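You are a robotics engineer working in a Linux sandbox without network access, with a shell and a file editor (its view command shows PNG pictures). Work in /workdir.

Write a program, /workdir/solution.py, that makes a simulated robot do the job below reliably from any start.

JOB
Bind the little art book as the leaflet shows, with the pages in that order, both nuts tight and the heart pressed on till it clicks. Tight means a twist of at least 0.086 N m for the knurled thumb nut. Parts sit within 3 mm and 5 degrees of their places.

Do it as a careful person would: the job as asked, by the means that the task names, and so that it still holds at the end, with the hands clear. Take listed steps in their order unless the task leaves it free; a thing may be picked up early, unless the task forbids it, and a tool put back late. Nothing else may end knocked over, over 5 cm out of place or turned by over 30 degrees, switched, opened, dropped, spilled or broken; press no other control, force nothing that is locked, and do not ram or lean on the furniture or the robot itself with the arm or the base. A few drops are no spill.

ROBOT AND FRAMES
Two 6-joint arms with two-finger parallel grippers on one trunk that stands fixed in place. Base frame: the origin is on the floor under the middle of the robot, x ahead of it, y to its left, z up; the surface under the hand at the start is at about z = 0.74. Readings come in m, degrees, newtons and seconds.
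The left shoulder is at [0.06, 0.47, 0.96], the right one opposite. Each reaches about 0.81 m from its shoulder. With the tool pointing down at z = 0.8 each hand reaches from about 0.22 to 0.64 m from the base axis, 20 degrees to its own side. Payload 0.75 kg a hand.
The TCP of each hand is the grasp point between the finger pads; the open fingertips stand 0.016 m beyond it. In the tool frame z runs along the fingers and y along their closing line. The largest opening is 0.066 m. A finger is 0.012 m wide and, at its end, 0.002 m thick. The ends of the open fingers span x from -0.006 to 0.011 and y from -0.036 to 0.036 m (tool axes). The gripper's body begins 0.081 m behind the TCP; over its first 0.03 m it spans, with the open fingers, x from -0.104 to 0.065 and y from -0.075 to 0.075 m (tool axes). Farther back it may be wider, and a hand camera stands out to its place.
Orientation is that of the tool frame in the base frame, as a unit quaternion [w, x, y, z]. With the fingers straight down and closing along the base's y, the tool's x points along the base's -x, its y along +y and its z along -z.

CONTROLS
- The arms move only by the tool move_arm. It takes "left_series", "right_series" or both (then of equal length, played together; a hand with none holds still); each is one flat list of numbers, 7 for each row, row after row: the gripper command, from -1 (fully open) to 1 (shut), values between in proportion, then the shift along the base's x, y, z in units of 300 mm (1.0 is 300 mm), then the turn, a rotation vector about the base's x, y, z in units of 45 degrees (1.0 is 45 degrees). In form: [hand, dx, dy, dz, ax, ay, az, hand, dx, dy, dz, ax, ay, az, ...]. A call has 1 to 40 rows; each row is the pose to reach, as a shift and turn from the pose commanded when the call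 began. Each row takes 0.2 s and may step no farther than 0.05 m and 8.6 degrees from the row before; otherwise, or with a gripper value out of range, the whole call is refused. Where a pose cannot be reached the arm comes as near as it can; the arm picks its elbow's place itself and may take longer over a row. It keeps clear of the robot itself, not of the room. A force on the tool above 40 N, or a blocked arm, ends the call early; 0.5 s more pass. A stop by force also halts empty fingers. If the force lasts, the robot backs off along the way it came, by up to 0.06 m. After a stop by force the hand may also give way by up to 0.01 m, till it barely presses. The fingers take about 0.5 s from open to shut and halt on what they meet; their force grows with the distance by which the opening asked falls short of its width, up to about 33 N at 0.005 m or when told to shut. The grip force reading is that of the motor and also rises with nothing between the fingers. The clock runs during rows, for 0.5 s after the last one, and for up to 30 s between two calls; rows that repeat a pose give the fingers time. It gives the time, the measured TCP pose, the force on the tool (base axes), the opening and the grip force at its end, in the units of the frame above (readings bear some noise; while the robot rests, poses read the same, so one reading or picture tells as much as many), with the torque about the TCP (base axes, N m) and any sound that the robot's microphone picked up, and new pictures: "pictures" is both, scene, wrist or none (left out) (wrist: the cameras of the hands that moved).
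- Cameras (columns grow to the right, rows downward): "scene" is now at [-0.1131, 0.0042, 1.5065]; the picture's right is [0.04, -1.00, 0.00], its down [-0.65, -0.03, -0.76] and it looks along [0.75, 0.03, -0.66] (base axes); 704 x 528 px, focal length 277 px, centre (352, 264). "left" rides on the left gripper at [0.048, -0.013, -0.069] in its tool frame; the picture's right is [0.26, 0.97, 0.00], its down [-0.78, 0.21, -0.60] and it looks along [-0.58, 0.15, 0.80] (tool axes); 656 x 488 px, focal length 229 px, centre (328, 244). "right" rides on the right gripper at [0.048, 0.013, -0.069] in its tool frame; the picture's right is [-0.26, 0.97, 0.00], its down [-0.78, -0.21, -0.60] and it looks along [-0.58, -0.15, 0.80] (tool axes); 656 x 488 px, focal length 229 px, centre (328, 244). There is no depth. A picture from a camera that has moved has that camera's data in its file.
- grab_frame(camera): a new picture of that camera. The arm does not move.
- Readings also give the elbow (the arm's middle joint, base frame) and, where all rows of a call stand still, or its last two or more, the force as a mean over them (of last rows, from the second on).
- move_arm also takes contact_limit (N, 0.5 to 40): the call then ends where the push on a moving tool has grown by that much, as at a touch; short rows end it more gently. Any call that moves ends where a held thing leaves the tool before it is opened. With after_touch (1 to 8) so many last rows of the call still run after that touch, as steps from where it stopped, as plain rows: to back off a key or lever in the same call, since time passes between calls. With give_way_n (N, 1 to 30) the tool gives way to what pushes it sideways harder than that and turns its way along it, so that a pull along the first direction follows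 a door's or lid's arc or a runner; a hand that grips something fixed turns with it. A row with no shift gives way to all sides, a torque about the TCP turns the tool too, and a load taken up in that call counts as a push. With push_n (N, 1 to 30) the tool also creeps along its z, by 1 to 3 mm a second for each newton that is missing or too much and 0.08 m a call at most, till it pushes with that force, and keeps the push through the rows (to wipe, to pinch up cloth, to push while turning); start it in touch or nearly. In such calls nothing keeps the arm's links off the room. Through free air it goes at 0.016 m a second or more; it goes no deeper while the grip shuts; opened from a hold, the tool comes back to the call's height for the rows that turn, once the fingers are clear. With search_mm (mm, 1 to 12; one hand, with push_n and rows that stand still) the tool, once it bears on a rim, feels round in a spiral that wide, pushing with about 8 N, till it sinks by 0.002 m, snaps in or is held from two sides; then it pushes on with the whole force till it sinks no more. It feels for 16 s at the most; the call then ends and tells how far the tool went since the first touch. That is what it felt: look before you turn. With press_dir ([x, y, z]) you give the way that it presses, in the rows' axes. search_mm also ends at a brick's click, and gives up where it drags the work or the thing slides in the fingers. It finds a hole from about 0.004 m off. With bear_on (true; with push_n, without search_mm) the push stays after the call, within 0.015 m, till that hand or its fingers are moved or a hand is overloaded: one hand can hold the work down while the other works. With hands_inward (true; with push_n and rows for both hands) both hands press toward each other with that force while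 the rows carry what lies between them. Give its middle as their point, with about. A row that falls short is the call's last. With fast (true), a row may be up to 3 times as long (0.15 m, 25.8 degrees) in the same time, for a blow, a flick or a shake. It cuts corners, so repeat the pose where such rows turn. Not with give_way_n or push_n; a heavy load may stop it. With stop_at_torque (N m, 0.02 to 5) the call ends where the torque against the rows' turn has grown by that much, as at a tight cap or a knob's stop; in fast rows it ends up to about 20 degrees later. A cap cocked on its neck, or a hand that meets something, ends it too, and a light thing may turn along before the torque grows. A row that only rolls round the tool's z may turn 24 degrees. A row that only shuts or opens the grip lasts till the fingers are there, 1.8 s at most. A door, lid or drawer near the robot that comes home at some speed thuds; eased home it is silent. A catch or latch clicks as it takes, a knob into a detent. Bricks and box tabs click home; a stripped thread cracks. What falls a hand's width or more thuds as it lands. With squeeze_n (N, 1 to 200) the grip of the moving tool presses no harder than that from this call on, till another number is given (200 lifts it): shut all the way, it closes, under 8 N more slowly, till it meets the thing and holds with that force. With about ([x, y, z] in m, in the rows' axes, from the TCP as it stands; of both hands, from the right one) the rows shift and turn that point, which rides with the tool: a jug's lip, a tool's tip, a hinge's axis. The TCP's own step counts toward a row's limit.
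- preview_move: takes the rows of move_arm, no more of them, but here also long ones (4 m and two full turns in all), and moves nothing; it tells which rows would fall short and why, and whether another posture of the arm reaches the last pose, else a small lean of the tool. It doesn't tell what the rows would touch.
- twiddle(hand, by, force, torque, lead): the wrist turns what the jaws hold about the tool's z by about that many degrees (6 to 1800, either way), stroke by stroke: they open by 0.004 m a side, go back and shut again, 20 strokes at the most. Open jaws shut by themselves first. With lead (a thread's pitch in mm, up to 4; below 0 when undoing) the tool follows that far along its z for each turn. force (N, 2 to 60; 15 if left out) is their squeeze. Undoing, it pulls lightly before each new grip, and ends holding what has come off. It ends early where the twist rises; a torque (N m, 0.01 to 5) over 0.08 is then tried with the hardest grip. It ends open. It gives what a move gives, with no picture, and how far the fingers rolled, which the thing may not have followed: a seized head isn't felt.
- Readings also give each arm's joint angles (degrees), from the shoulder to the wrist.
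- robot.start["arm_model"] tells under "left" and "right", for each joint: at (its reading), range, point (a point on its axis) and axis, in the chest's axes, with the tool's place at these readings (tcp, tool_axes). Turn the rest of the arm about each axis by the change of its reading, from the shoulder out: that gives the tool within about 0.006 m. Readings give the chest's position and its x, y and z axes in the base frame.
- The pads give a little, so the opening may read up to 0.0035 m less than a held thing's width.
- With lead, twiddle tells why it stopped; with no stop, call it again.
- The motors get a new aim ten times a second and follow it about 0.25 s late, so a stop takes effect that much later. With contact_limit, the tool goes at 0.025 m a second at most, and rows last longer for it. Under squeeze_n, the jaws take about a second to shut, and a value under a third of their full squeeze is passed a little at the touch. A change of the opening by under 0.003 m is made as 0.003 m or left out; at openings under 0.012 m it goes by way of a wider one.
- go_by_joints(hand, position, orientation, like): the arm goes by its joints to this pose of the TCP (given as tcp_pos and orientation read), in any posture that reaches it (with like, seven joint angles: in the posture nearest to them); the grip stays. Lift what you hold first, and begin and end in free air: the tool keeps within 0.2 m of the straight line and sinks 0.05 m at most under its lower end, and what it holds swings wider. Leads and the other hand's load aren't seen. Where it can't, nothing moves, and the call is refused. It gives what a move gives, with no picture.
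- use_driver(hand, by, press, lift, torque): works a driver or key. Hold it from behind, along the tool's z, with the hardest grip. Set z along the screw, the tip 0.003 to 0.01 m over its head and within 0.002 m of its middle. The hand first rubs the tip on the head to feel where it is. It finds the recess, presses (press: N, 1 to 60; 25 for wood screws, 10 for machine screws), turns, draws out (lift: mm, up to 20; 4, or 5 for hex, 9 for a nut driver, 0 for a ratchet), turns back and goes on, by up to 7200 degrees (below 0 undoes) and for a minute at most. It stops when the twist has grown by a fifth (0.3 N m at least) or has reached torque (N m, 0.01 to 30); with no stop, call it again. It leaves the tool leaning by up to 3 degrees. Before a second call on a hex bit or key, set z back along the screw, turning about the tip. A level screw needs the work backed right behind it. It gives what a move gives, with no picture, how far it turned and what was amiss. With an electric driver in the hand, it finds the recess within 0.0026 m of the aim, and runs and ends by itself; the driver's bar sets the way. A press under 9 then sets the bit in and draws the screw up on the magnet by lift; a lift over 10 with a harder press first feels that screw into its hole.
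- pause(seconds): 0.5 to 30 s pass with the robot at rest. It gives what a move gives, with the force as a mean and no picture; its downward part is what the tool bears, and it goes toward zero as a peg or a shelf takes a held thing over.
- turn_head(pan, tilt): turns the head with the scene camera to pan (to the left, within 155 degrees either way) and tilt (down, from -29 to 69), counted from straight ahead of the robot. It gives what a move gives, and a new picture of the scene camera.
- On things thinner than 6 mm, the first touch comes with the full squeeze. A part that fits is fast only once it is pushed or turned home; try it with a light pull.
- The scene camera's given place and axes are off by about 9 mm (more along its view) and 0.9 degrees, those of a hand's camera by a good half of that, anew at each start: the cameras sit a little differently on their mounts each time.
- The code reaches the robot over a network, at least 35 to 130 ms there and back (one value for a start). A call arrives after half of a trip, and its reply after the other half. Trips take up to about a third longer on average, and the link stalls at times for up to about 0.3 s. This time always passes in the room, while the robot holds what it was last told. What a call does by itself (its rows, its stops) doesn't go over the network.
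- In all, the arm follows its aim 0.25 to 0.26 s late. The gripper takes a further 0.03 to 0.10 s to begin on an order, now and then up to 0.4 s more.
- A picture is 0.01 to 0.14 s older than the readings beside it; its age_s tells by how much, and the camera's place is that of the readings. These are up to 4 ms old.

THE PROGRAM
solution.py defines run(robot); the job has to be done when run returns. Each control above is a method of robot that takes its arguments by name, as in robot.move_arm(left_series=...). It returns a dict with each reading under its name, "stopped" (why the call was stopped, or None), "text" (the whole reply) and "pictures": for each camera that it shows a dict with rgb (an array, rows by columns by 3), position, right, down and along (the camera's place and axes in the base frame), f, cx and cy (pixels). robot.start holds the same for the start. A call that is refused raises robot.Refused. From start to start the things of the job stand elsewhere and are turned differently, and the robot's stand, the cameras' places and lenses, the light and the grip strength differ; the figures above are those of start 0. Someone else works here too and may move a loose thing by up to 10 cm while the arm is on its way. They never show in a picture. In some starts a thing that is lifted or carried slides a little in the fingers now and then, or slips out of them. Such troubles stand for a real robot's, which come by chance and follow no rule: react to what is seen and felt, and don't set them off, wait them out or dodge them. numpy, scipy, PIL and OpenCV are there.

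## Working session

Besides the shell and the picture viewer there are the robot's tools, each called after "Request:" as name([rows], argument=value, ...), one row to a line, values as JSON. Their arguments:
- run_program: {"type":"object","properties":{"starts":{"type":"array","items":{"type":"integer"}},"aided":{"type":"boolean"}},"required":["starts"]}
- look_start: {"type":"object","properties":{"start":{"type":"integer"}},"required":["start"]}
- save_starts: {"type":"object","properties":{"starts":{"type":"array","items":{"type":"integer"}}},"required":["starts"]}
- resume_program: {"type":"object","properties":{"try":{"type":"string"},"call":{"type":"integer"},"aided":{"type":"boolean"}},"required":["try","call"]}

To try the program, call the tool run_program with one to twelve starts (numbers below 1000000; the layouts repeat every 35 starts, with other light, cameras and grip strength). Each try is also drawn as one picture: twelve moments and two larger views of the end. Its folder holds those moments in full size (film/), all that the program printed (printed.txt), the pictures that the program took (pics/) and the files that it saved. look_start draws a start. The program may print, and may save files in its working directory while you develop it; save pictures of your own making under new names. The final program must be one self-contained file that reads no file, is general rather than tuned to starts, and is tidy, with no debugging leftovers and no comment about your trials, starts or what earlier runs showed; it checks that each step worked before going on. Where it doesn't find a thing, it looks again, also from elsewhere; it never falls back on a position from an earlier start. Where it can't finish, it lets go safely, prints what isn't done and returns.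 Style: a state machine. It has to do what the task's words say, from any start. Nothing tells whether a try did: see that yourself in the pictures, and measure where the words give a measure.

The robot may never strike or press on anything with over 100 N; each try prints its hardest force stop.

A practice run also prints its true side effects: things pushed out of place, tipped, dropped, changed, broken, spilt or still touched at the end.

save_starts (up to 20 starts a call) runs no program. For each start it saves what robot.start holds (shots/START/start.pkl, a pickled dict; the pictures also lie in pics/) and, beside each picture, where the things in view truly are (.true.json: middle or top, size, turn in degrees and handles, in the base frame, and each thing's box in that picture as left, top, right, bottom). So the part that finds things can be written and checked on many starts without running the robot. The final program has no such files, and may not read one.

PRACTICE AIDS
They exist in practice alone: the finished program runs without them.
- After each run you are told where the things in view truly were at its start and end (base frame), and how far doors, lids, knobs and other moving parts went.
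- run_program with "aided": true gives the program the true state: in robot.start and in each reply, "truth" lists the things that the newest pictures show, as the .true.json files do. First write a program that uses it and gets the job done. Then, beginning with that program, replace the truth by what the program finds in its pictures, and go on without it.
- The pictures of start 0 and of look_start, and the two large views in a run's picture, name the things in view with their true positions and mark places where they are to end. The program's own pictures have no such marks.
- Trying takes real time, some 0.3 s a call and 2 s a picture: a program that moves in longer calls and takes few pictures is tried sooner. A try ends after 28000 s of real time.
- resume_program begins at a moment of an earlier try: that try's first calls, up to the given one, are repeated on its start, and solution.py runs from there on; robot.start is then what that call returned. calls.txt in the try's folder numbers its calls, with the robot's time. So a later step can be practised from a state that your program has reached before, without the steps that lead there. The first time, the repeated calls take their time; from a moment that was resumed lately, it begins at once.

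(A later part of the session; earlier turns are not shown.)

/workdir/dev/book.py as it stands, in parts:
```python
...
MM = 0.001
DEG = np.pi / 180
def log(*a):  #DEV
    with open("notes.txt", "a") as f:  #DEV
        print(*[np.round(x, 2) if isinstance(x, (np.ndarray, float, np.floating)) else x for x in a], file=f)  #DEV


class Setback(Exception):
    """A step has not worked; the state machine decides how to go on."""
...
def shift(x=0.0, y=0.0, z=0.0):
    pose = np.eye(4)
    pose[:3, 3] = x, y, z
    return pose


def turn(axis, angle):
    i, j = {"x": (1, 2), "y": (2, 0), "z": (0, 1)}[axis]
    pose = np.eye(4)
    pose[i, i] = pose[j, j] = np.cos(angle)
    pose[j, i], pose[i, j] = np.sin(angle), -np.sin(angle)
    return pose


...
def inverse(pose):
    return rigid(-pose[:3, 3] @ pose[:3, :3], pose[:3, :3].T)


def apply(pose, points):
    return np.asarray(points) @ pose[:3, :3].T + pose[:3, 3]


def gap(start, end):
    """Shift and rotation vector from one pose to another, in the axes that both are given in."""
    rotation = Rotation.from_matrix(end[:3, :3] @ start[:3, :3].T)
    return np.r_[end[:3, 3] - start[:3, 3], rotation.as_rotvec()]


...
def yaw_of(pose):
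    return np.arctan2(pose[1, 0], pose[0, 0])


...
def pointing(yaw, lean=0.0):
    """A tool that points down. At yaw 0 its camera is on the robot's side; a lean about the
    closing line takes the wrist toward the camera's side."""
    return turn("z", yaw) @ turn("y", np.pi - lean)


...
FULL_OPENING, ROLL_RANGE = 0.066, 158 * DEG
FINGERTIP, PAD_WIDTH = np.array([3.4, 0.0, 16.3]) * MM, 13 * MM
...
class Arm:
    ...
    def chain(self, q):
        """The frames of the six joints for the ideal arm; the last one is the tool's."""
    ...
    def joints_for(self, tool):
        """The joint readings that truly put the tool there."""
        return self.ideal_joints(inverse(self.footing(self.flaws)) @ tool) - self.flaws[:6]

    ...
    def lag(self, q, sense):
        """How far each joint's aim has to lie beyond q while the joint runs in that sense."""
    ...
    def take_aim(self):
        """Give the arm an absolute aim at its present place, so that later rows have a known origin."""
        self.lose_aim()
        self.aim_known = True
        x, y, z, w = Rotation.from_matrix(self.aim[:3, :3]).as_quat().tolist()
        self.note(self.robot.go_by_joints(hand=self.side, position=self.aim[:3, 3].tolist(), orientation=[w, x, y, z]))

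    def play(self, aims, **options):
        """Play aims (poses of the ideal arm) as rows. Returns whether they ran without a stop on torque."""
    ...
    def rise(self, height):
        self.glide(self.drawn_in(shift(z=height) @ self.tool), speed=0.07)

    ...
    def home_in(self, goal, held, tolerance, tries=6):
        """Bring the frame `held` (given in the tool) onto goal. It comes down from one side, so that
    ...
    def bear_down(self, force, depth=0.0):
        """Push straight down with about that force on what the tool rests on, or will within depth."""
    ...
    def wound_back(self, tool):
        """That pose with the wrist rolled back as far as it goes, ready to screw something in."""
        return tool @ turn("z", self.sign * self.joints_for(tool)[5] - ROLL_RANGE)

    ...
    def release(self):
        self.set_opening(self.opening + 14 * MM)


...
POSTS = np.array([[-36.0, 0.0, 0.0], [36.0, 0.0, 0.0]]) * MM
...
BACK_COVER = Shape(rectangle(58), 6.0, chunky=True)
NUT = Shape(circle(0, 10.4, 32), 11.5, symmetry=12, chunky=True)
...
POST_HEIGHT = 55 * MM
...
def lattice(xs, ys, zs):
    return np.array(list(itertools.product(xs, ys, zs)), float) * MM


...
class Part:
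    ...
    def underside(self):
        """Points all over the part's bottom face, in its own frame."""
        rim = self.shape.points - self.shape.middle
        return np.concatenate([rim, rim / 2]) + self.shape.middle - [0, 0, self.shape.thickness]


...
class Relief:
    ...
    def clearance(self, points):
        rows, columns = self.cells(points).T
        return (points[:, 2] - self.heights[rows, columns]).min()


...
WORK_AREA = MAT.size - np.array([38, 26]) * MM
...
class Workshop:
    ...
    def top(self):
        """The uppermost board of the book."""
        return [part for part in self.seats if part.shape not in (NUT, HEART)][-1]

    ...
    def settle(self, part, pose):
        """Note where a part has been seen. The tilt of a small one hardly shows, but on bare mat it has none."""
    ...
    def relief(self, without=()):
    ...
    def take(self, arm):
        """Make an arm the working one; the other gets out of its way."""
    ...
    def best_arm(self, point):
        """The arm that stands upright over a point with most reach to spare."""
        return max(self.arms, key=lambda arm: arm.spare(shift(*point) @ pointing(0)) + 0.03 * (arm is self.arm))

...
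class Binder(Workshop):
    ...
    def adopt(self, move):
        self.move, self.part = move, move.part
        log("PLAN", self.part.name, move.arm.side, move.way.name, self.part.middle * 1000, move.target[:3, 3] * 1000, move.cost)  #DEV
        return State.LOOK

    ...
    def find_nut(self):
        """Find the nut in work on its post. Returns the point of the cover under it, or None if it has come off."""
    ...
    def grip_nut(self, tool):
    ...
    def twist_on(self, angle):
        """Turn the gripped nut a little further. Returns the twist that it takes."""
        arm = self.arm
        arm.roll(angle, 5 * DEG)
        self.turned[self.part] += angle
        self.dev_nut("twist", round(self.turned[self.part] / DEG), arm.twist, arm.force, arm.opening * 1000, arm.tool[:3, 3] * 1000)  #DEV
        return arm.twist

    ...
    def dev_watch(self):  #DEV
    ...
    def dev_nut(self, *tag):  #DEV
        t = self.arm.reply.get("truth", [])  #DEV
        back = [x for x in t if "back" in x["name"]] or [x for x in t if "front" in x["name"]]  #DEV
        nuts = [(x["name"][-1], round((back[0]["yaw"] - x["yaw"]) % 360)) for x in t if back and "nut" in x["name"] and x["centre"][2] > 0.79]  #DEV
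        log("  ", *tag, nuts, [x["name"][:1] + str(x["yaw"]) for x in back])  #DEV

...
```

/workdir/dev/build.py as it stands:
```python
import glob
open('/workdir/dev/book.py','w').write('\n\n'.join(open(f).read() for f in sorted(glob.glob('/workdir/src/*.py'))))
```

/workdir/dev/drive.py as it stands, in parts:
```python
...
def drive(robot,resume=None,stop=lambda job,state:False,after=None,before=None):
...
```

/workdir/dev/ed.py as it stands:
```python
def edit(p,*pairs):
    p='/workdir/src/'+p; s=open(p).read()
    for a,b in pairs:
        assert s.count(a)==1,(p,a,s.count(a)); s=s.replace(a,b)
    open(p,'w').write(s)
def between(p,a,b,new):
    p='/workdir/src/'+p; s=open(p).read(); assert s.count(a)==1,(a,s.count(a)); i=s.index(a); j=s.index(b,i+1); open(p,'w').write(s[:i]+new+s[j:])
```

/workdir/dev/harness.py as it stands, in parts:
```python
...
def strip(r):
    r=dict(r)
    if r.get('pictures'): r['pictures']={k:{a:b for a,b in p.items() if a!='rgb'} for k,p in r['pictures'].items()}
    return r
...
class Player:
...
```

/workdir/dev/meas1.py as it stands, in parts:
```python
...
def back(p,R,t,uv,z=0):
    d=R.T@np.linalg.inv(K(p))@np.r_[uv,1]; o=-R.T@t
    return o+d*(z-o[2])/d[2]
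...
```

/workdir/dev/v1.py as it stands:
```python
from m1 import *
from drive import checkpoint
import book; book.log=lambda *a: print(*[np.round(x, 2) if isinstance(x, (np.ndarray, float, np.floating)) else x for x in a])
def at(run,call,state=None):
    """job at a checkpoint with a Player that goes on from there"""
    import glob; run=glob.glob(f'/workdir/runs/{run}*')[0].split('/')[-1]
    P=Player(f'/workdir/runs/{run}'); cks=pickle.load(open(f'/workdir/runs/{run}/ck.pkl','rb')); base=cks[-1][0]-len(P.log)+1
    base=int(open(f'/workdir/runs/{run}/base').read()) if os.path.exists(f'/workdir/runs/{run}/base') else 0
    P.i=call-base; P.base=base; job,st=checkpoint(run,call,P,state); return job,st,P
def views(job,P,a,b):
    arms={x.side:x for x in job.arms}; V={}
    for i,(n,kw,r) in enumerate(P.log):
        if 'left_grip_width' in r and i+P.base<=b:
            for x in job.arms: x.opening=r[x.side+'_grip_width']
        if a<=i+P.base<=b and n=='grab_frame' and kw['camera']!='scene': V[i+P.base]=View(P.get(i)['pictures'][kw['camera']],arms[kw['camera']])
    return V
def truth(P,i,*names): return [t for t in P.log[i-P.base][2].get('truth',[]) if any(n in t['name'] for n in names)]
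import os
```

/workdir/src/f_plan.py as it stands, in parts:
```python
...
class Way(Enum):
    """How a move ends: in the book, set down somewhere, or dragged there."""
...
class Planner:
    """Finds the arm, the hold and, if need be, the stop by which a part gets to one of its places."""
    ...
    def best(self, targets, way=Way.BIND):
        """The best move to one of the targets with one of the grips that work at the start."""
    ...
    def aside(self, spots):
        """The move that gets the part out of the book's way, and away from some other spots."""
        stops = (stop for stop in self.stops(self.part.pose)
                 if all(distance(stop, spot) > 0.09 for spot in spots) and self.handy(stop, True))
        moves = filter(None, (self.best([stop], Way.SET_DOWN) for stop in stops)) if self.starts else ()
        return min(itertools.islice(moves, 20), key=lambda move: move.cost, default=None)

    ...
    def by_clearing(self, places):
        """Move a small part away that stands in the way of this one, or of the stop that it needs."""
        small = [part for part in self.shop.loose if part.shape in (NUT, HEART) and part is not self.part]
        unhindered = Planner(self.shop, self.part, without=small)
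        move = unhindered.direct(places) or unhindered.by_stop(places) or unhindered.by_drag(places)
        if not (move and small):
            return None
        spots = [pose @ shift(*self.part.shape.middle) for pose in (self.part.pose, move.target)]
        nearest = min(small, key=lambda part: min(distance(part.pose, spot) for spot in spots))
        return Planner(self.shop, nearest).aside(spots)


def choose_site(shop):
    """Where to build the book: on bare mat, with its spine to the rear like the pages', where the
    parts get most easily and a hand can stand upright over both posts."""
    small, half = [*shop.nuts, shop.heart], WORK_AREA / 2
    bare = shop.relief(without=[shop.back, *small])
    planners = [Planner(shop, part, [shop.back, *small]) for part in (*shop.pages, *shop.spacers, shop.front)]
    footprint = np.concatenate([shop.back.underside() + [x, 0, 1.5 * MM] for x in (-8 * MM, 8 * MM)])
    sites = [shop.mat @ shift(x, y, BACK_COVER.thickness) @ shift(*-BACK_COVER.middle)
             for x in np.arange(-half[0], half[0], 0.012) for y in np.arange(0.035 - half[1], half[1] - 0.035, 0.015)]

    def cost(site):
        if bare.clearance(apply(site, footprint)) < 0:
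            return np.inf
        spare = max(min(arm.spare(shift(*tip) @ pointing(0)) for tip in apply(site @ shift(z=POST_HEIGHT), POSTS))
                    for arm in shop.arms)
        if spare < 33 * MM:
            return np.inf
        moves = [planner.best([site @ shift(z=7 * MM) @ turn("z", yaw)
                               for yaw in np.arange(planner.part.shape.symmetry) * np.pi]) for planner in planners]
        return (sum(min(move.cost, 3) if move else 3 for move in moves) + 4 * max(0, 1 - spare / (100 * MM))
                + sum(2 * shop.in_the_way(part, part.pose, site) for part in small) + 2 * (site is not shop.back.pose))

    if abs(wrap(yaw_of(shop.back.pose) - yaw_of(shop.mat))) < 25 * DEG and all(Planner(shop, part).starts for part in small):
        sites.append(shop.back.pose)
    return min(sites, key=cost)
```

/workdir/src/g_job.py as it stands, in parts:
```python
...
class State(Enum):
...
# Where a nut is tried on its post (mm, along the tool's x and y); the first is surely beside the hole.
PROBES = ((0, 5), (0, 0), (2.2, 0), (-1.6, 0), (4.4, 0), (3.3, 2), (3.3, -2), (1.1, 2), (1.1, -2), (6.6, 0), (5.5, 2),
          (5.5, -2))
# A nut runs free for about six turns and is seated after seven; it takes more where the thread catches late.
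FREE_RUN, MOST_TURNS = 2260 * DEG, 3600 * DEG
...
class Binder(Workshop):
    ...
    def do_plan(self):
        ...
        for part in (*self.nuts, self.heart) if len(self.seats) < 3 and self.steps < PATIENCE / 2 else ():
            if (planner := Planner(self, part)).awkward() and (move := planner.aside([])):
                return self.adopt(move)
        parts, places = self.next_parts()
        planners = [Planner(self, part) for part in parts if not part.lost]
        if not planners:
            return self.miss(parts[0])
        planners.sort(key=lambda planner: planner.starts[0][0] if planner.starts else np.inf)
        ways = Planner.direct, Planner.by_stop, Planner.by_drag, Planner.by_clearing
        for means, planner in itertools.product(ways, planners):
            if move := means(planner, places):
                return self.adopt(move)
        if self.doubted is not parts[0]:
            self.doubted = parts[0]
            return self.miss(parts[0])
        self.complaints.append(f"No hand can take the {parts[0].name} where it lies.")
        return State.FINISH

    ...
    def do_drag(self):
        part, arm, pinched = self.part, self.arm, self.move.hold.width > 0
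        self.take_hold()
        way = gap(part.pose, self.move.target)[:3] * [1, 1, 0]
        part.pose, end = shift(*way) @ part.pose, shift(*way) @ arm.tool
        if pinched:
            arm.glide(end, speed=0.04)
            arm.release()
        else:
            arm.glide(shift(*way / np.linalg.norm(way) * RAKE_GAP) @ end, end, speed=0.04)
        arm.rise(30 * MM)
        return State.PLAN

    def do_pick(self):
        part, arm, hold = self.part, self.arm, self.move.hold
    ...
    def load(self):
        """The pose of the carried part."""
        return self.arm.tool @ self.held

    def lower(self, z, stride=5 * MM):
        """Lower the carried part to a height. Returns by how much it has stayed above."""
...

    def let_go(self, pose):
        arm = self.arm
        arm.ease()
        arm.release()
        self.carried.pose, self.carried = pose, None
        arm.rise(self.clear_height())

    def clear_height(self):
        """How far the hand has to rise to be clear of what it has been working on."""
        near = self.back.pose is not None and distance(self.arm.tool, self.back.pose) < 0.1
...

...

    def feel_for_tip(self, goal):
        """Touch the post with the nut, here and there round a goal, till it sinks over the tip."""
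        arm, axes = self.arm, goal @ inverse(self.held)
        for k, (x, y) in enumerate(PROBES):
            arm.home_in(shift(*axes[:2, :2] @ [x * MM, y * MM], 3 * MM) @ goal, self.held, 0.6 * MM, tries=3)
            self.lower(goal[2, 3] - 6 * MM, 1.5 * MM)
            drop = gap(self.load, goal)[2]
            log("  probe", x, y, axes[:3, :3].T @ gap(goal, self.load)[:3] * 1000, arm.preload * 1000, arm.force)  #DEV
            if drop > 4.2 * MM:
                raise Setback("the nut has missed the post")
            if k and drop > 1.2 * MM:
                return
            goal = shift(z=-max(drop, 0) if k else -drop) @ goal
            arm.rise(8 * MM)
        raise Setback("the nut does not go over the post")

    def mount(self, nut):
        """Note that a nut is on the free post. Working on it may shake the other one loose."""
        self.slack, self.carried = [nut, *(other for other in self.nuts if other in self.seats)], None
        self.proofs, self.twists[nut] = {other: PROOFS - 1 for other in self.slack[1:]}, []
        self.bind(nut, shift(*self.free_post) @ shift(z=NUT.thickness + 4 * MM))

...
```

```bash
cd /workdir/dev; cat > y8.py <<'E'
import glob,re,sys,numpy as np
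for d in sorted(glob.glob('/workdir/runs/04[0568]_start*')+glob.glob('/workdir/runs/05[1-9]_start*')):
    seq=[]; base=0
    for l in open(d+'/notes.txt'):
        s=l.strip()
        if s.startswith('beside'): seq=[]; base=0
        if s.startswith('probe'):
            v=[float(x) for x in re.findall(r'-?[\d.]+',s)]
            lev=base+v[4]; seq.append((v[2],v[3],lev,v[5])); base+=v[4] if len(seq)==1 else max(v[4],0)
        if s.startswith('started') or s.startswith('SETBACK SCREW') and seq:
            z=float(re.findall(r'-?[\d.]+',s)[2]) if s.startswith('started') else np.nan
            print(d[-11:].replace('_start','/'),' '.join(f'({x:.1f},{y:.1f}){l-seq[0][2]:.1f}' for x,y,l,p in seq[1:]),'| first %.1f after %.1f'%(seq[0][2],-z-seq[0][2])); seq=[]
E
python3 y8.py
```

```text
/040/0 (0.6,-0.1)0.1 (2.7,-0.7)-0.0 (-1.9,-0.6)-0.1 (1.7,1.6)0.1 (-1.3,-3.1)0.0 (-0.6,0.9)0.1 (1.3,-2.9)-0.0 (3.9,-1.0)0.1 (-3.6,-0.8)-0.0 | first -0.0 after nan
/040/0 (-0.5,-1.1)-0.2 (2.4,-0.8)-0.2 (-1.8,-1.6)-0.2 (1.5,1.5)-0.0 (-0.7,-3.1)0.3 (-0.5,1.1)-0.1 (1.4,-2.4)-0.3 (4.0,-0.6)2.1 | first -0.3 after 2.1
/040/0 (0.8,-0.4)1.8 | first 0.8 after 2.6
040/10 (0.4,0.3)0.1 (2.1,-0.9)2.1 | first -0.5 after 3.3
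040/10 (-0.7,0.1)-0.3 (3.2,0.1)0.0 (-1.6,0.4)-0.1 (1.3,2.8)-0.2 (-0.3,-1.7)0.2 (-0.6,2.2)-0.0 (0.3,-1.9)-0.2 (3.5,0.9)2.0 | first -1.7 after 2.8
040/11 (0.5,-0.5)2.4 | first -0.1 after 2.6
040/11 (0.5,-0.6)2.5 | first -0.9 after 2.7
040/15 (-0.3,0.1)2.1 | first -0.5 after 2.5
040/15 (0.8,-0.5)-0.1 (2.8,-0.1)2.0 | first -0.8 after 2.5
040/16 (-0.1,-0.1)2.1 | first -0.7 after 3.0
040/16 (0.2,0.1)2.1 | first -0.6 after 2.8
040/17 (0.2,0.1)2.2 | first 0.6 after 3.1
040/17 (0.9,0.0)2.1 | first -1.3 after 3.3
040/19 (-0.0,-0.6)2.2 | first -0.1 after 2.8
040/19 (0.5,-0.1)0.2 (2.5,-0.8)0.1 (-1.3,-0.8)0.4 (1.4,1.3)0.2 (-0.2,-3.4)0.1 (-0.4,1.4)0.0 (2.0,-2.9)0.1 (4.6,-0.0)0.2 (-2.9,-0.6)0.3 | first -1.1 after nan
040/19 (1.4,0.3)2.1 | first -1.6 after 2.8
/040/7 (0.4,-2.1)-0.5 (2.9,-1.4)-0.2 (-1.4,-2.0)1.7 | first 1.4 after 2.8
/040/7 (0.8,-1.5)1.8 | first -0.8 after 3.1
/040/9 (-0.2,-0.3)-0.0 (2.3,-0.6)2.1 | first 0.2 after 3.1
/040/9 (0.5,-0.6)2.1 | first -0.3 after 3.0
045/10 (0.3,0.8)2.0 | first -1.2 after 2.5
/046/1 (0.4,-0.6)0.1 (2.8,-0.7)0.1 (-1.6,-0.5)0.1 (4.8,-1.1)2.2 | first 0.1 after 3.1
/046/1 (0.1,-0.5)1.9 | first -0.6 after 2.9
046/12 (0.8,1.1)2.3 | first -1.0 after 3.4
046/12 (0.5,-0.1)2.2 | first -1.0 after 2.5
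046/13 (-0.3,0.2)-0.4 (2.5,-0.8)2.1 | first -0.2 after 3.0
046/13 (-0.7,-0.9)0.1 (1.4,-0.7)2.2 | first -1.3 after 3.5
046/15 (0.5,0.1)2.3 | first -0.3 after 2.7
046/15 (0.8,0.4)2.1 | first -0.8 after 2.8
046/18 (-0.3,0.2)2.2 | first 0.7 after 3.1
046/18 (0.8,0.7)2.2 | first -0.3 after 3.2
/046/2 (0.2,-0.3)-0.0 (2.2,-0.1)2.0 | first -0.5 after 2.6
/046/2 (0.4,0.1)2.0 | first -0.8 after 2.9
/046/3 (0.2,-0.5)0.1 (0.9,0.2)2.1 | first -0.3 after 3.0
/046/3 (0.4,-0.4)2.0 | first -1.1 after 2.5
/046/4 (0.8,-1.0)2.4 | first -0.1 after 3.3
/046/4 (0.9,-0.3)2.4 | first -1.6 after 3.3
/046/5 (-0.3,-0.4)2.0 | first 0.7 after 3.2
/046/5 (0.6,-0.6)1.8 | first -0.3 after 3.8
/046/6 (0.3,-0.5)2.2 | first -1.9 after 3.0
/046/6 (0.1,0.1)-0.1 (1.5,1.4)1.6 | first -1.0 after 2.1
/046/8 (0.6,-0.7)0.3 (2.1,-0.1)2.3 | first -1.6 after 2.7
/046/8 (0.4,0.3)-0.2 (3.1,-0.3)1.8 | first -2.2 after 2.2
048/35 (-0.9,-0.2)-0.0 (2.4,0.1)2.2 | first 0.1 after 2.3
048/35 (-0.2,0.2)0.1 (3.9,1.9)1.4 | first -0.6 after 1.9
048/38 (0.2,-0.2)0.0 (2.2,0.6)0.0 (-0.9,-0.8)-0.0 (4.5,0.4)0.3 (3.7,2.4)-0.0 (3.5,-1.4)0.1 (0.1,2.0)2.0 | first 0.2 after 3.3
048/38 (-0.4,0.4)2.2 | first -0.8 after 3.0
048/40 (-0.3,0.6)2.0 | first 0.0 after 3.1
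048/40 (0.3,0.2)2.3 | first -0.5 after 3.2
048/42 (0.6,-1.1)2.2 | first 0.1 after 3.7
048/42 (-0.3,-0.8)-0.1 (2.2,-1.1)2.1 | first -0.9 after 3.2
048/44 (0.0,0.6)2.3 | first 0.8 after 2.3
048/44 (0.2,0.2)1.8 | first 0.7 after 3.0
048/46 (-0.1,-0.1)2.0 | first -0.1 after 3.1
048/46 (-0.7,-0.5)2.0 | first -0.8 after 3.0
048/47 (0.5,-0.8)2.4 | first -0.6 after 3.1
048/47 (0.2,-0.1)2.0 | first -0.1 after 2.6
048/50 (-0.5,0.1)2.4 | first -0.9 after 3.4
048/50 (-0.1,-0.3)0.0 (1.7,-0.4)2.1 | first -0.9 after 2.8
048/51 (-0.2,0.9)2.1 | first -0.0 after 2.8
048/51 (0.7,0.2)2.0 | first -0.8 after 3.0
048/54 (-0.2,-0.7)2.4 | first -0.3 after 3.0
048/54 (1.1,-0.5)0.0 (3.1,0.0)2.3 | first -0.9 after 2.5
051/71 (0.6,-0.0)0.1 (1.9,-0.3)0.1 (-0.6,0.3)0.1 (4.9,-0.2)0.3 (4.8,1.6)0.7 (4.0,-2.0)0.5 (2.7,1.6)0.3 (1.3,-1.7)1.7 (7.2,0.3)0.8 (5.8,2.2)0.4 (6.5,-2.4)1.0 | first 0.0 after nan
051/71 (-0.6,-0.9)0.8 (2.4,-0.5)-0.1 (-1.9,-0.6)1.6 (4.1,-0.4)0.8 (2.5,1.4)0.2 (3.1,-2.5)0.0 (1.4,1.3)0.0 (0.7,-2.0)-0.6 (7.0,-0.6)-0.8 (5.5,1.3)-1.2 (5.5,-2.2)-1.4 | first 1.1 after nan
051/71 (0.1,-0.8)0.0 (1.9,0.1)-0.1 (-1.4,-0.8)-0.7 (3.9,-0.0)-0.9 (3.9,1.3)-1.4 (2.8,-2.8)-1.3 (1.3,2.1)-1.9 (1.3,-2.5)-2.1 (7.1,-0.1)-2.1 (6.1,1.6)-2.7 | first 1.6 after nan
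051/71 (-0.0,-0.4)2.2 | first -0.8 after 2.9
051/72 (1.3,-0.8)2.5 | first -1.4 after 2.9
051/72 (0.8,0.2)1.9 | first -1.5 after 3.3
051/74 (0.7,-0.2)0.0 (2.4,-0.1)0.1 (-0.1,-0.5)0.2 (5.7,-0.2)2.3 | first 0.3 after 3.2
051/74 (-0.2,-0.0)-0.3 (2.8,0.0)1.9 | first -1.6 after 2.9
051/75 (-0.1,-0.2)1.9 | first 0.6 after 2.3
051/75 (0.0,-0.6)2.2 | first 0.3 after 3.5
051/76 (-0.2,-0.1)0.1 (1.6,-1.0)2.2 | first 0.2 after 3.2
051/76 (0.3,-0.2)2.0 | first -0.5 after 2.8
051/78 (0.1,-0.1)2.2 | first -0.4 after 3.1
051/78 (0.2,1.1)2.1 | first -0.6 after 2.8
051/79 (0.1,0.2)2.4 | first -1.0 after 3.0
051/79 (1.0,0.4)2.0 | first -0.3 after 2.6
051/82 (0.6,0.6)2.1 | first -0.9 after 2.9
051/82 (0.7,-0.2)1.9 | first -0.8 after 2.5
051/83 (0.3,0.1)1.8 | first -0.3 after 3.2
051/83 (0.8,-0.8)-0.4 (2.6,-0.6)2.1 | first -1.5 after 2.8
051/84 (0.2,0.3)2.1 | first -0.3 after 2.5
051/84 (0.8,-0.6)-0.1 (3.0,-0.3)2.2 | first -0.9 after 3.1
051/87 (-0.1,-0.6)2.1 | first -0.3 after 3.1
051/87 (-0.6,-1.4)-0.2 (3.1,-1.1)1.7 | first -3.5 after 2.7
051/88 (0.6,0.9)2.1 | first 0.1 after 2.7
051/88 (-0.1,0.0)0.1 (2.9,-0.2)1.9 | first 0.2 after 2.9
```

```bash
cd /workdir/dev; python3 - <<'E'
import sys; sys.path.insert(0,'/workdir/dev')
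from ed import *
edit('f_plan.py',
('''        return Planner(self.shop, nearest).aside(spots)
''','''        return Planner(self.shop, nearest).aside(spots)

    def by_shifting(self, places):
        """Drag the book by its uppermost board, away from a part that lies too close beside it."""
        shop = self.shop
        if shop.top is shop.back or self.starts or not Planner(shop, self.part, without=shop.seats).starts:
            return None
        book, moves = Planner(shop, shop.top), []
        book.relief = shop.relief(without=[self.part, *shop.seats])
        for step in lattice(range(-45, 46, 15), range(-45, 46, 15), [0]):
            sites = [shift(*share * step) @ shop.back.pose for share in (0.5, 1)]
            gain = min(room_beside(site, self.part) for site in sites) - room_beside(shop.back.pose, self.part)
            if gain > 4 * MM and all(stands_free(shop, site, book.relief) for site in sites):
                if move := book.best([shift(*step) @ shop.top.pose], Way.DRAG):
                    move.cost -= gain / (10 * MM)
                    moves.append(move)
        return min(moves, key=lambda move: move.cost, default=None)


def room_beside(site, part):
    """The gap between a part and the book at a site."""
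    local = apply(inverse(site) @ part.pose, part.underside()) - BACK_COVER.middle
    return (abs(local[:, :2]) - BACK_COVER.size / 2).max(1).min()


def reach_over(shop, site):
    """How much reach the better arm has left when it stands upright over the posts."""
    return max(min(arm.spare(shift(*tip) @ pointing(0)) for tip in apply(site @ shift(z=POST_HEIGHT), POSTS))
               for arm in shop.arms)


def stands_free(shop, site, relief):
    """Whether the book would stand on free mat at a site, and in easy reach."""
    footprint = np.concatenate([shop.back.underside() + [x, 0, 1.5 * MM] for x in (-8 * MM, 8 * MM)])
    on_mat = (abs(apply(inverse(shop.mat) @ site, BACK_COVER.middle)[:2]) < WORK_AREA / 2 - 20 * MM).all()
    return on_mat and relief.clearance(apply(site, footprint)) >= 0 and reach_over(shop, site) >= 33 * MM
'''),
('''    footprint = np.concatenate([shop.back.underside() + [x, 0, 1.5 * MM] for x in (-8 * MM, 8 * MM)])
    sites = [shop.mat''','''    sites = [shop.mat'''),
('''        if bare.clearance(apply(site, footprint)) < 0:
            return np.inf
        spare = max(min(arm.spare(shift(*tip) @ pointing(0)) for tip in apply(site @ shift(z=POST_HEIGHT), POSTS))
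                    for arm in shop.arms)
        if spare < 33 * MM:
            return np.inf
''','''        if not stands_free(shop, site, bare):
            return np.inf
'''),
('''        return (sum(min(move.cost, 3) if move else 3 for move in moves) + 4 * max(0, 1 - spare / (100 * MM))
''','''        return (sum(min(move.cost, 3) if move else 3 for move in moves) + 4 * max(0, 1 - reach_over(shop, site) / (100 * MM))
'''))
edit('g_job.py',
('Planner.by_drag, Planner.by_clearing\n','Planner.by_drag, Planner.by_clearing, Planner.by_shifting\n'),
('''        part.pose, end = shift(*way) @ part.pose, shift(*way) @ arm.tool
''','''        end = shift(*way) @ arm.tool
        self.settle(part, shift(*way) @ part.pose)
'''),
('''        arm.rise(30 * MM)
        return State.PLAN

    def do_pick''','''        arm.rise(self.clear_height())
        return State.LOCATE if part in self.seats else State.PLAN

    def do_pick'''),
('''PROBES = ((0, 5), (0, 0), (2.2, 0), (-1.6, 0), (4.4, 0), (3.3, 2), (3.3, -2), (1.1, 2), (1.1, -2), (6.6, 0), (5.5, 2),
          (5.5, -2))
''','''PROBES = ((0, 5), (0, 0), (2.2, 0), (-1.6, 0), (4.4, 0), (1.1, -2), (1.1, 2), (3.3, 2), (3.3, -2), (-1.1, -2), (-1.1, 2),
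          (6.6, 0), (5.5, 2), (5.5, -2))
'''))
between('g_job.py','    def feel_for_tip(self, goal):','    def mount(self, nut):','''    def feel_for_tip(self, goal):
        """Touch the post with the nut, here and there round a goal, till it sinks deeper than it did before."""
        arm, axes, heights = self.arm, goal @ inverse(self.held), []
        for x, y in PROBES:
            arm.home_in(shift(*axes[:2, :2] @ [x * MM, y * MM], 3 * MM) @ goal, self.held, 0.6 * MM, tries=3)
            self.lower(goal[2, 3] - 6 * MM, 1.5 * MM)
            drop = gap(self.load, goal)[2]
            log("  probe", x, y, axes[:3, :3].T @ gap(goal, self.load)[:3] * 1000, arm.preload * 1000, arm.force)  #DEV
            if drop > 4.2 * MM:
                raise Setback("the nut has missed the post")
            if heights and drop > 1.2 * MM:
                return
            heights.append(self.load[2, 3])
            goal = shift(z=np.median(heights) - goal[2, 3]) @ goal
            arm.rise(8 * MM)
        raise Setback("the nut does not go over the post")

''')
E
python3 build.py; cat > y9.py <<'E'
from v1 import *
import time
job,st,P=at('051_start87',2349,'PLAN'); job.doubted=None
t=time.time(); print(job.do_plan(), time.time()-t); m=job.move; print(m.part.name,m.way,(m.target-m.part.pose)[:3,3]*1000,m.hold.tool)
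job.settle(m.part,m.target); print(job.do_plan())
E
python3 y9.py
```

```text
PLAN front cover left DRAG [327.65 295.26 801.5 ] [390.81 241.88 801.5 ] -2.99
State.LOOK 2.3597593307495117
front cover Way.DRAG [ 45. -45.   0.] [[-0.94  0.   -0.34  0.01]
 [ 0.    1.    0.   -0.02]
 [ 0.34  0.   -0.94  0.01]
 [ 0.    0.    0.    1.  ]]
PLAN heart left SET_DOWN [273.83 283.01 757.27] [326.62 297.2  756.92] 0.04
State.LOOK
```

```bash
cd /workdir; cat > solution.py <<'E'
import sys; sys.path.insert(0,'/workdir/dev')
from drive import *
def take_nut(job,nut,z=1.5):
    job.part=nut; arm=job.take(job.best_arm(nut.middle)); foot=job.find_nut()
    tool = arm.wound_back(shift(*foot) @ shift(z=FINGERTIP[2] + z * MM) @ pointing(0))
    job.dev_watch()
    roll = (yaw_of(tool) - yaw_of(job.back.pose) - 110 * DEG) % np.pi
    job.grip_nut(tool @ turn("z", roll) @ shift(-FINGERTIP[0]))
    return arm
def grip_for(o): return float(np.clip(1 - 2 * o / FULL_OPENING, -1, 1))
def exp(job,state):
    nut=[p for p in job.seats if p.shape is NUT][0]
    for variant,force in ('std',26),('roll',34),('jump',26),('narrow',26),('std',34),('jump',34),('narrow',34),('roll',26):
        log('VARIANT',variant,force)
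        arm=take_nut(job,nut)
        arm.bear_down(force,1.5*MM); arm.bear_down(force)
        for _ in range(12):
            job.twist_on(3*DEG)
            if _>4 and arm.twist>.3: break
        job.dev_nut('before')
        try:
            if variant=='std': arm.release()
            else:
                arm.grip=grip_for(arm.opening+(6 if variant=='narrow' else 14)*MM)
                rows=[arm.aim@turn('z',k*0.3*DEG) for k in range(1,6)]
                if variant=='roll': arm.play(rows)
                else:
                    q=arm.joints_for(shift(z=25*MM)@arm.tool); up=arm.chain(q+arm.lag(q,np.sign(q-arm.joints)))[-1]
                    arm.play(rows+[up]); arm.sense=np.sign(q-arm.joints)
            job.dev_nut('opened',arm.opening*1000,arm.force)
        except Setback as e: log('SETBACK',e); arm.take_aim()
        arm.rise(30*MM); job.dev_nut('risen')
    book_=Planner(job,job.top); book_.relief=job.relief(without=job.seats)
    for step in (0.04,-0.03,0),(0.03,0.03,0),(-0.03,-0.03,0),(0,-0.04,0),(0,0.04,0):
        if stands_free(job,shift(*step)@job.back.pose,book_.relief):
            job.slack=[]; return job.adopt(book_.best([shift(*step)@job.top.pose],Way.DRAG))
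    return State.DONE
def run(robot): drive(robot,resume=('048_start42',1534),before=exp)
E
```

```text
(no output)
```

Request:
resume_program(try="048_start42", call=1534, aided=true)

```text
start 42: the program ran to its end; ended at 2411 s after 94 calls; force stops 0; side effects: bind front is still touched; bind nut1 is still touched; picture: runs/052_start42/film.png
truly, at the start (base frame, m): back cover middle [0.375, 0.269, 0.777], turned -82.0 degrees; painted page middle [0.388, 0.425, 0.756], turned -90.0 degrees; spacer strip middle [0.237, -0.066, 0.755], turned -92.0 degrees; painted page middle [0.292, 0.572, 0.756], turned -94.0 degrees; spacer strip middle [0.283, -0.068, 0.755], turned -92.0 degrees; painted page middle [0.379, 0.075, 0.756], turned -90.0 degrees; spacer strip middle [0.329, -0.069, 0.755], turned -92.0 degrees; painted page middle [0.492, 0.567, 0.756], turned -94.0 degrees; spacer strip middle [0.375, -0.07, 0.755], turned -92.0 degrees; painted page middle [0.279, 0.078, 0.756], turned -90.0 degrees; spacer strip middle [0.421, -0.071, 0.755], turned -92.0 degrees; painted page middle [0.288, 0.428, 0.756], turned -94.0 degrees; spacer strip middle [0.467, -0.072, 0.755], turned -92.0 degrees; painted page middle [0.392, 0.57, 0.756], turned -90.0 degrees; spacer strip middle [0.513, -0.074, 0.755], turned -92.0 degrees; front cover middle [0.479, 0.072, 0.757], turned -92.0 degrees
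truly, at the end (base frame, m): back cover middle [0.37, 0.287, 0.777], turned -86.0 degrees; painted page middle [0.371, 0.287, 0.755], turned -85.0 degrees; painted page middle [0.37, 0.287, 0.761], turned -86.0 degrees; painted page middle [0.37, 0.287, 0.768], turned -86.0 degrees; painted page middle [0.371, 0.287, 0.774], turned -85.0 degrees; painted page middle [0.37, 0.287, 0.781], turned -86.0 degrees; painted page middle [0.37, 0.287, 0.787], turned -85.0 degrees; painted page middle [0.37, 0.287, 0.793], turned -85.0 degrees; front cover middle [0.37, 0.288, 0.8], turned -86.0 degrees; knurled thumb nut middle [0.393, 0.253, 0.806], turned -74.0 degrees; knurled thumb nut middle [0.388, 0.324, 0.805], turned -96.0 degrees; resin heart middle [0.351, 0.164, 0.751], turned 43.0 degrees; binding board middle [0.383, 0.25, 0.746], turned -92.0 degrees; art book leaflet middle [0.729, 0.153, 0.873], turned -92.0 degrees
, in call
    try: r=f(**kw)
           ~^^^^^^
           ~~~~~~~~~~~~^^
Refused: row 6 steps farther than a row can; nothing moved
```

```bash
cd /workdir; grep -v "home" runs/052_start42/notes.txt | cut -c1-150 | grep -v "^  File\|^    [a-z~^]" | head -50; sed -i 's/shift(z=25\*MM)@arm.tool/shift(z=12*MM)@arm.tool/' solution.py
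```

```text
VARIANT std 26
  book 1 127 0.84 [-1.61  0.91 -2.69] [-0.9   2.66 -0.4 ]
  nut 40 0.62 [-35.6   -0.49   9.37] 2958
   gripped [('t', 349), ('t', 4)] ['b-85.0']
   twist 2961 0.15 [ 2.7 -1.4 20.5] 19.6 [394.79 317.87 815.88] [('t', 349), ('t', 7)] ['b-85.0']
   twist 2964 0.19 [ 2.5 -1.3 21.2] 19.6 [394.78 317.8  815.86] [('t', 349), ('t', 10)] ['b-85.0']
   twist 2967 0.36 [ 2.7 -0.8 18.4] 19.6 [394.89 317.71 815.77] [('t', 349), ('t', 10)] ['b-85.0']
   twist 2970 0.33 [ 3.8 -2.2 18.2] 19.6 [395.22 317.63 815.78] [('t', 349), ('t', 11)] ['b-85.0']
   twist 2973 0.34 [ 3.7 -1.7 19.5] 20.0 [395.93 317.6  815.48] [('t', 350), ('t', 11)] ['b-85.0']
   twist 2976 0.31 [ 4.4 -2.9 18.6] 20.0 [396.18 317.47 815.47] [('t', 350), ('t', 11)] ['b-85.0']
   before [('t', 350), ('t', 11)] ['b-85.0']
   opened 33.6 [ 2.4  1.2 22.5] [('t', 350), ('t', 11)] ['b-85.0']
   risen [('t', 349), ('t', 8)] ['b-85.0']
VARIANT roll 34
  book 1 133 0.88 [-0.97  0.77 -2.69] [-1.03  2.75  0.01]
  nut 39 0.61 [-35.34  -0.18  10.82] 2976
   gripped [('t', 349), ('t', 7)] ['b-85.0']
   twist 2979 0.22 [ 1.  -1.2 30.9] 19.6 [393.64 319.03 815.37] [('t', 348), ('t', 9)] ['b-85.0']
   twist 2982 0.37 [ 1.6 -0.7 31.6] 19.6 [393.88 318.96 815.29] [('t', 349), ('t', 10)] ['b-85.0']
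   twist 2985 0.39 [ 4.2 -1.9 27.6] 19.6 [393.99 318.88 815.3 ] [('t', 349), ('t', 10)] ['b-85.0']
   twist 2988 0.43 [ 4.4 -2.5 27.1] 19.6 [394.47 318.94 815.48] [('t', 349), ('t', 10)] ['b-85.0']
   twist 2991 0.41 [ 4.2 -2.7 25.5] 20.0 [394.69 318.86 815.59] [('t', 349), ('t', 10)] ['b-85.0']
   twist 2994 0.4 [ 4.7 -2.7 26.6] 20.0 [395.02 318.77 815.59] [('t', 349), ('t', 11)] ['b-85.0']
   before [('t', 349), ('t', 11)] ['b-85.0']
   opened 33.2 [ 2.8  2.6 30.9] [('t', 349), ('t', 10)] ['b-85.0']
   risen [('t', 348), ('t', 5)] ['b-85.0']
VARIANT jump 26
  book 1 123 0.81 [-1.5   1.34 -2.71] [-0.84  2.31  0.25]
  nut 38 0.59 [-35.56  -0.25   8.96] 2994
   gripped [('t', 348), ('t', 5)] ['b-85.0']
   twist 2997 0.22 [ 2.3 -2.2 22.5] 19.6 [393.15 319.66 815.49] [('t', 348), ('t', 7)] ['b-85.0']
   twist 3000 0.21 [ 2.6 -1.7 23.2] 19.6 [393.27 319.58 815.39] [('t', 348), ('t', 10)] ['b-85.0']
   twist 3003 0.33 [ 2.7 -1.1 21.2] 19.6 [393.47 319.43 815.38] [('t', 349), ('t', 11)] ['b-85.0']
   twist 3006 0.39 [ 2.1 -2.  19.7] 19.6 [393.79 319.45 815.48] [('t', 349), ('t', 11)] ['b-85.0']
   twist 3009 0.38 [ 2.4 -2.3 18. ] 19.6 [393.99 319.36 815.49] [('t', 349), ('t', 11)] ['b-85.0']
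   twist 3012 0.33 [ 4.6 -1.3 19.9] 20.0 [394.31 319.27 815.48] [('t', 348), ('t', 10)] ['b-86.0']
   before [('t', 348), ('t', 10)] ['b-86.0']
Traceback (most recent call last):
Refused: row 6 steps farther than a row can; nothing moved
```

Request:
resume_program(try="048_start42", call=1534, aided=true)

```text
start 42: the program ran to its end; ended at 2720 s after 321 calls; force stops 0; side effects: none; picture: runs/053_start42/film.png
truly, at the start (base frame, m): back cover middle [0.375, 0.269, 0.777], turned -82.0 degrees; painted page middle [0.388, 0.425, 0.756], turned -90.0 degrees; spacer strip middle [0.237, -0.066, 0.755], turned -92.0 degrees; painted page middle [0.292, 0.572, 0.756], turned -94.0 degrees; spacer strip middle [0.283, -0.068, 0.755], turned -92.0 degrees; painted page middle [0.379, 0.075, 0.756], turned -90.0 degrees; spacer strip middle [0.329, -0.069, 0.755], turned -92.0 degrees; painted page middle [0.492, 0.567, 0.756], turned -94.0 degrees; spacer strip middle [0.375, -0.07, 0.755], turned -92.0 degrees; painted page middle [0.279, 0.078, 0.756], turned -90.0 degrees; spacer strip middle [0.421, -0.071, 0.755], turned -92.0 degrees; painted page middle [0.288, 0.428, 0.756], turned -94.0 degrees; spacer strip middle [0.467, -0.072, 0.755], turned -92.0 degrees; painted page middle [0.392, 0.57, 0.756], turned -90.0 degrees; spacer strip middle [0.513, -0.074, 0.755], turned -92.0 degrees; front cover middle [0.479, 0.072, 0.757], turned -92.0 degrees
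truly, at the end (base frame, m): front cover middle [0.403, 0.261, 0.801], turned -86.0 degrees; knurled thumb nut middle [0.425, 0.226, 0.807], turned -71.0 degrees; knurled thumb nut middle [0.42, 0.298, 0.805], turned -89.0 degrees; resin heart middle [0.395, 0.261, 0.806], turned -86.0 degrees; binding board middle [0.383, 0.25, 0.746], turned -92.0 degrees
The book is bound.
```

```bash
cd /workdir; grep -v "home\|twist\|  book\|  nut" runs/053_start42/notes.txt | cut -c1-150 | head -90
```

```text
VARIANT std 26
   gripped [('t', 349), ('t', 4)] ['b-85.0']
   before [('t', 350), ('t', 11)] ['b-85.0']
   opened 33.6 [ 1.6  0.3 22.2] [('t', 350), ('t', 11)] ['b-85.0']
   risen [('t', 349), ('t', 8)] ['b-85.0']
VARIANT roll 34
   gripped [('t', 349), ('t', 8)] ['b-85.0']
   before [('t', 349), ('t', 10)] ['b-86.0']
   opened 33.2 [ 2.9  1.3 30.9] [('t', 349), ('t', 10)] ['b-86.0']
   risen [('t', 348), ('t', 2)] ['b-86.0']
VARIANT jump 26
   gripped [('t', 348), ('t', 2)] ['b-86.0']
   before [('t', 349), ('t', 11)] ['b-86.0']
   opened 33.6 [-0.1 -0.5 -1. ] [('t', 349), ('t', 5)] ['b-86.0']
   risen [('t', 349), ('t', 5)] ['b-86.0']
VARIANT narrow 26
   gripped [('t', 348), ('t', 4)] ['b-86.0']
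   before [('t', 349), ('t', 11)] ['b-86.0']
   opened 25.6 [-0.4  0.5 -1.9] [('t', 349), ('t', 6)] ['b-86.0']
   risen [('t', 349), ('t', 6)] ['b-86.0']
VARIANT std 34
   gripped [('t', 348), ('t', 5)] ['b-86.0']
   before [('t', 348), ('t', 11)] ['b-86.0']
   opened 33.6 [ 2.3  2.2 33.6] [('t', 348), ('t', 10)] ['b-86.0']
   risen [('t', 348), ('t', 3)] ['b-86.0']
VARIANT jump 34
   gripped [('t', 348), ('t', 3)] ['b-86.0']
   before [('t', 348), ('t', 11)] ['b-86.0']
   opened 33.6 [-0.4  0.5 -1.7] [('t', 347), ('t', 7)] ['b-87.0']
   risen [('t', 347), ('t', 7)] ['b-87.0']
VARIANT narrow 34
   gripped [('t', 348), ('t', 8)] ['b-86.0']
   before [('t', 347), ('t', 10)] ['b-87.0']
   opened 26.0 [ 0.4  1.  -1.3] [('t', 348), ('t', 8)] ['b-86.0']
   risen [('t', 348), ('t', 8)] ['b-86.0']
VARIANT roll 26
   gripped [('t', 348), ('t', 7)] ['b-86.0']
   before [('t', 347), ('t', 10)] ['b-87.0']
   opened 33.6 [ 3.4  1.1 20.6] [('t', 347), ('t', 10)] ['b-87.0']
   risen [('t', 347), ('t', 6)] ['b-87.0']
PLAN front cover left DRAG [367.21 285.95 801.5 ] [427.18 256.94 801.5 ] 0.0
   examine front cover 2 117 0.83 [1.79 1.7  2.11 2.12] [385.11 288.35 798.89] [ -2.51  -0.94 -87.27]
  seen [-2.08  1.42  0.  ] [ 0.    0.   -0.08]
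@ 1798 DRAG 482
  sunk -0.1 [ 0.12 -0.34  0.1 ]
  gripped 57.2 16.0
@ 1811 LOCATE 502
   examine front cover 2 118 0.84 [1.86 1.65 2.02 1.88] [425.13 258.56 799.02] [ -2.51  -0.81 -87.39]
  located [-2.06  1.63 -2.48] [-0.92  2.47 -0.14]
@ 1816 PLAN 507
PLAN heart left BIND [352.77 158.48 757.41] [399.56 257.4  812.  ] 0.23
@ 1816 LOOK 507
   examine heart 2 41 0.66 [2.67] [350.01 160.17 756.81] [-10.28  -1.65  43.13]
  seen [-0.35 -0.64 -0.51] [ 0.   0.  -0.2]
@ 1821 PICK 513
  sunk 0.22 [ 0.14 -0.29 -0.22]
  gripped 28.8 26.7
  lifted 28.8
@ 1832 PRESS 520
  in hand 19 0.83 [-0.27  0.07  1.71 -0.11  0.35  0.7 ]
  heart [-0.03  0.3   0.31] [0.15 0.1  0.44]
  push 12 [ 0.  -0.1  6.2] [399.46 257.62 820.92]
  push 18 [ 0.6 -1.1 14. ] [399.72 257.69 819.91]
  SOUND ['heard: snap'] ['stopped', 'text', 't', 'chest position', 'chest axes', 'head pan, tilt', 'heard', 'truth', 'pictures']
  push 24 [ 2.6 -3.6 14.8] [399.69 257.67 818.08]
@ 1848 CHECK 561
  check True 35 0.56 [-0.27  0.27  0.41] [-2.2  -3.16  0.36]
@ 1854 PLAN 566
@ 1854 FINISH 566
@ 1855 DONE 567
```

```bash
cd /workdir/dev; cat > z1.py <<'E'
from v1 import *
import glob
P=Player('/workdir/runs/051_start74')
for n,kw,r in P.log[::-1]:
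    t=[x for x in r.get('truth',[]) if 'nut' in x['name'] or 'front' in x['name']]
    if len(t)==3: print(t); break
E
python3 z1.py
```

```text
[{'name': 'front cover', 'centre': [0.294, 0.33, 0.801], 'size': [0.11, 0.058, 0.008], 'yaw': -97.0, 'tilt': 3, 'foot_top_z': [0.795, 0.807]}, {'name': 'knurled thumb nut', 'centre': [0.309, 0.292, 0.807], 'size': [0.021, 0.021, 0.012], 'yaw': -74.0, 'tilt': 0, 'foot_top_z': [0.801, 0.813]}, {'name': 'knurled thumb nut', 'centre': [0.318, 0.363, 0.805], 'size': [0.021, 0.021, 0.012], 'yaw': 12.0, 'tilt': 1, 'foot_top_z': [0.799, 0.812]}]
```

```bash
cd /workdir; ls; wc -l src/*.py; cat dev/build.py; cat solution.py
```

```text
dev
old
pics
runs
shots
solution.py
src
start0
   431 src/a_core.py
   147 src/b_parts.py
   344 src/c_vision.py
    45 src/d_room.py
   317 src/e_work.py
   292 src/f_plan.py
   706 src/g_job.py
  2282 total
import glob
open('/workdir/dev/book.py','w').write('\n\n'.join(open(f).read() for f in sorted(glob.glob('/workdir/src/*.py'))))
import sys; sys.path.insert(0,'/workdir/dev')
from drive import *
def take_nut(job,nut,z=1.5):
    job.part=nut; arm=job.take(job.best_arm(nut.middle)); foot=job.find_nut()
    tool = arm.wound_back(shift(*foot) @ shift(z=FINGERTIP[2] + z * MM) @ pointing(0))
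    job.dev_watch()
    roll = (yaw_of(tool) - yaw_of(job.back.pose) - 110 * DEG) % np.pi
    job.grip_nut(tool @ turn("z", roll) @ shift(-FINGERTIP[0]))
    return arm
def grip_for(o): return float(np.clip(1 - 2 * o / FULL_OPENING, -1, 1))
def exp(job,state):
    nut=[p for p in job.seats if p.shape is NUT][0]
    for variant,force in ('std',26),('roll',34),('jump',26),('narrow',26),('std',34),('jump',34),('narrow',34),('roll',26):
        log('VARIANT',variant,force)
        arm=take_nut(job,nut)
        arm.bear_down(force,1.5*MM); arm.bear_down(force)
        for _ in range(12):
            job.twist_on(3*DEG)
            if _>4 and arm.twist>.3: break
        job.dev_nut('before')
        try:
            if variant=='std': arm.release()
            else:
                arm.grip=grip_for(arm.opening+(6 if variant=='narrow' else 14)*MM)
                rows=[arm.aim@turn('z',k*0.3*DEG) for k in range(1,6)]
                if variant=='roll': arm.play(rows)
                else:
                    q=arm.joints_for(shift(z=12*MM)@arm.tool); up=arm.chain(q+arm.lag(q,np.sign(q-arm.joints)))[-1]
                    arm.play(rows+[up]); arm.sense=np.sign(q-arm.joints)
            job.dev_nut('opened',arm.opening*1000,arm.force)
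        except Setback as e: log('SETBACK',e); arm.take_aim()
        arm.rise(30*MM); job.dev_nut('risen')
    book_=Planner(job,job.top); book_.relief=job.relief(without=job.seats)
    for step in (0.04,-0.03,0),(0.03,0.03,0),(-0.03,-0.03,0),(0,-0.04,0),(0,0.04,0):
        if stands_free(job,shift(*step)@job.back.pose,book_.relief):
            job.slack=[]; return job.adopt(book_.best([shift(*step)@job.top.pose],Way.DRAG))
    return State.DONE
def run(robot): drive(robot,resume=('048_start42',1534),before=exp)
```

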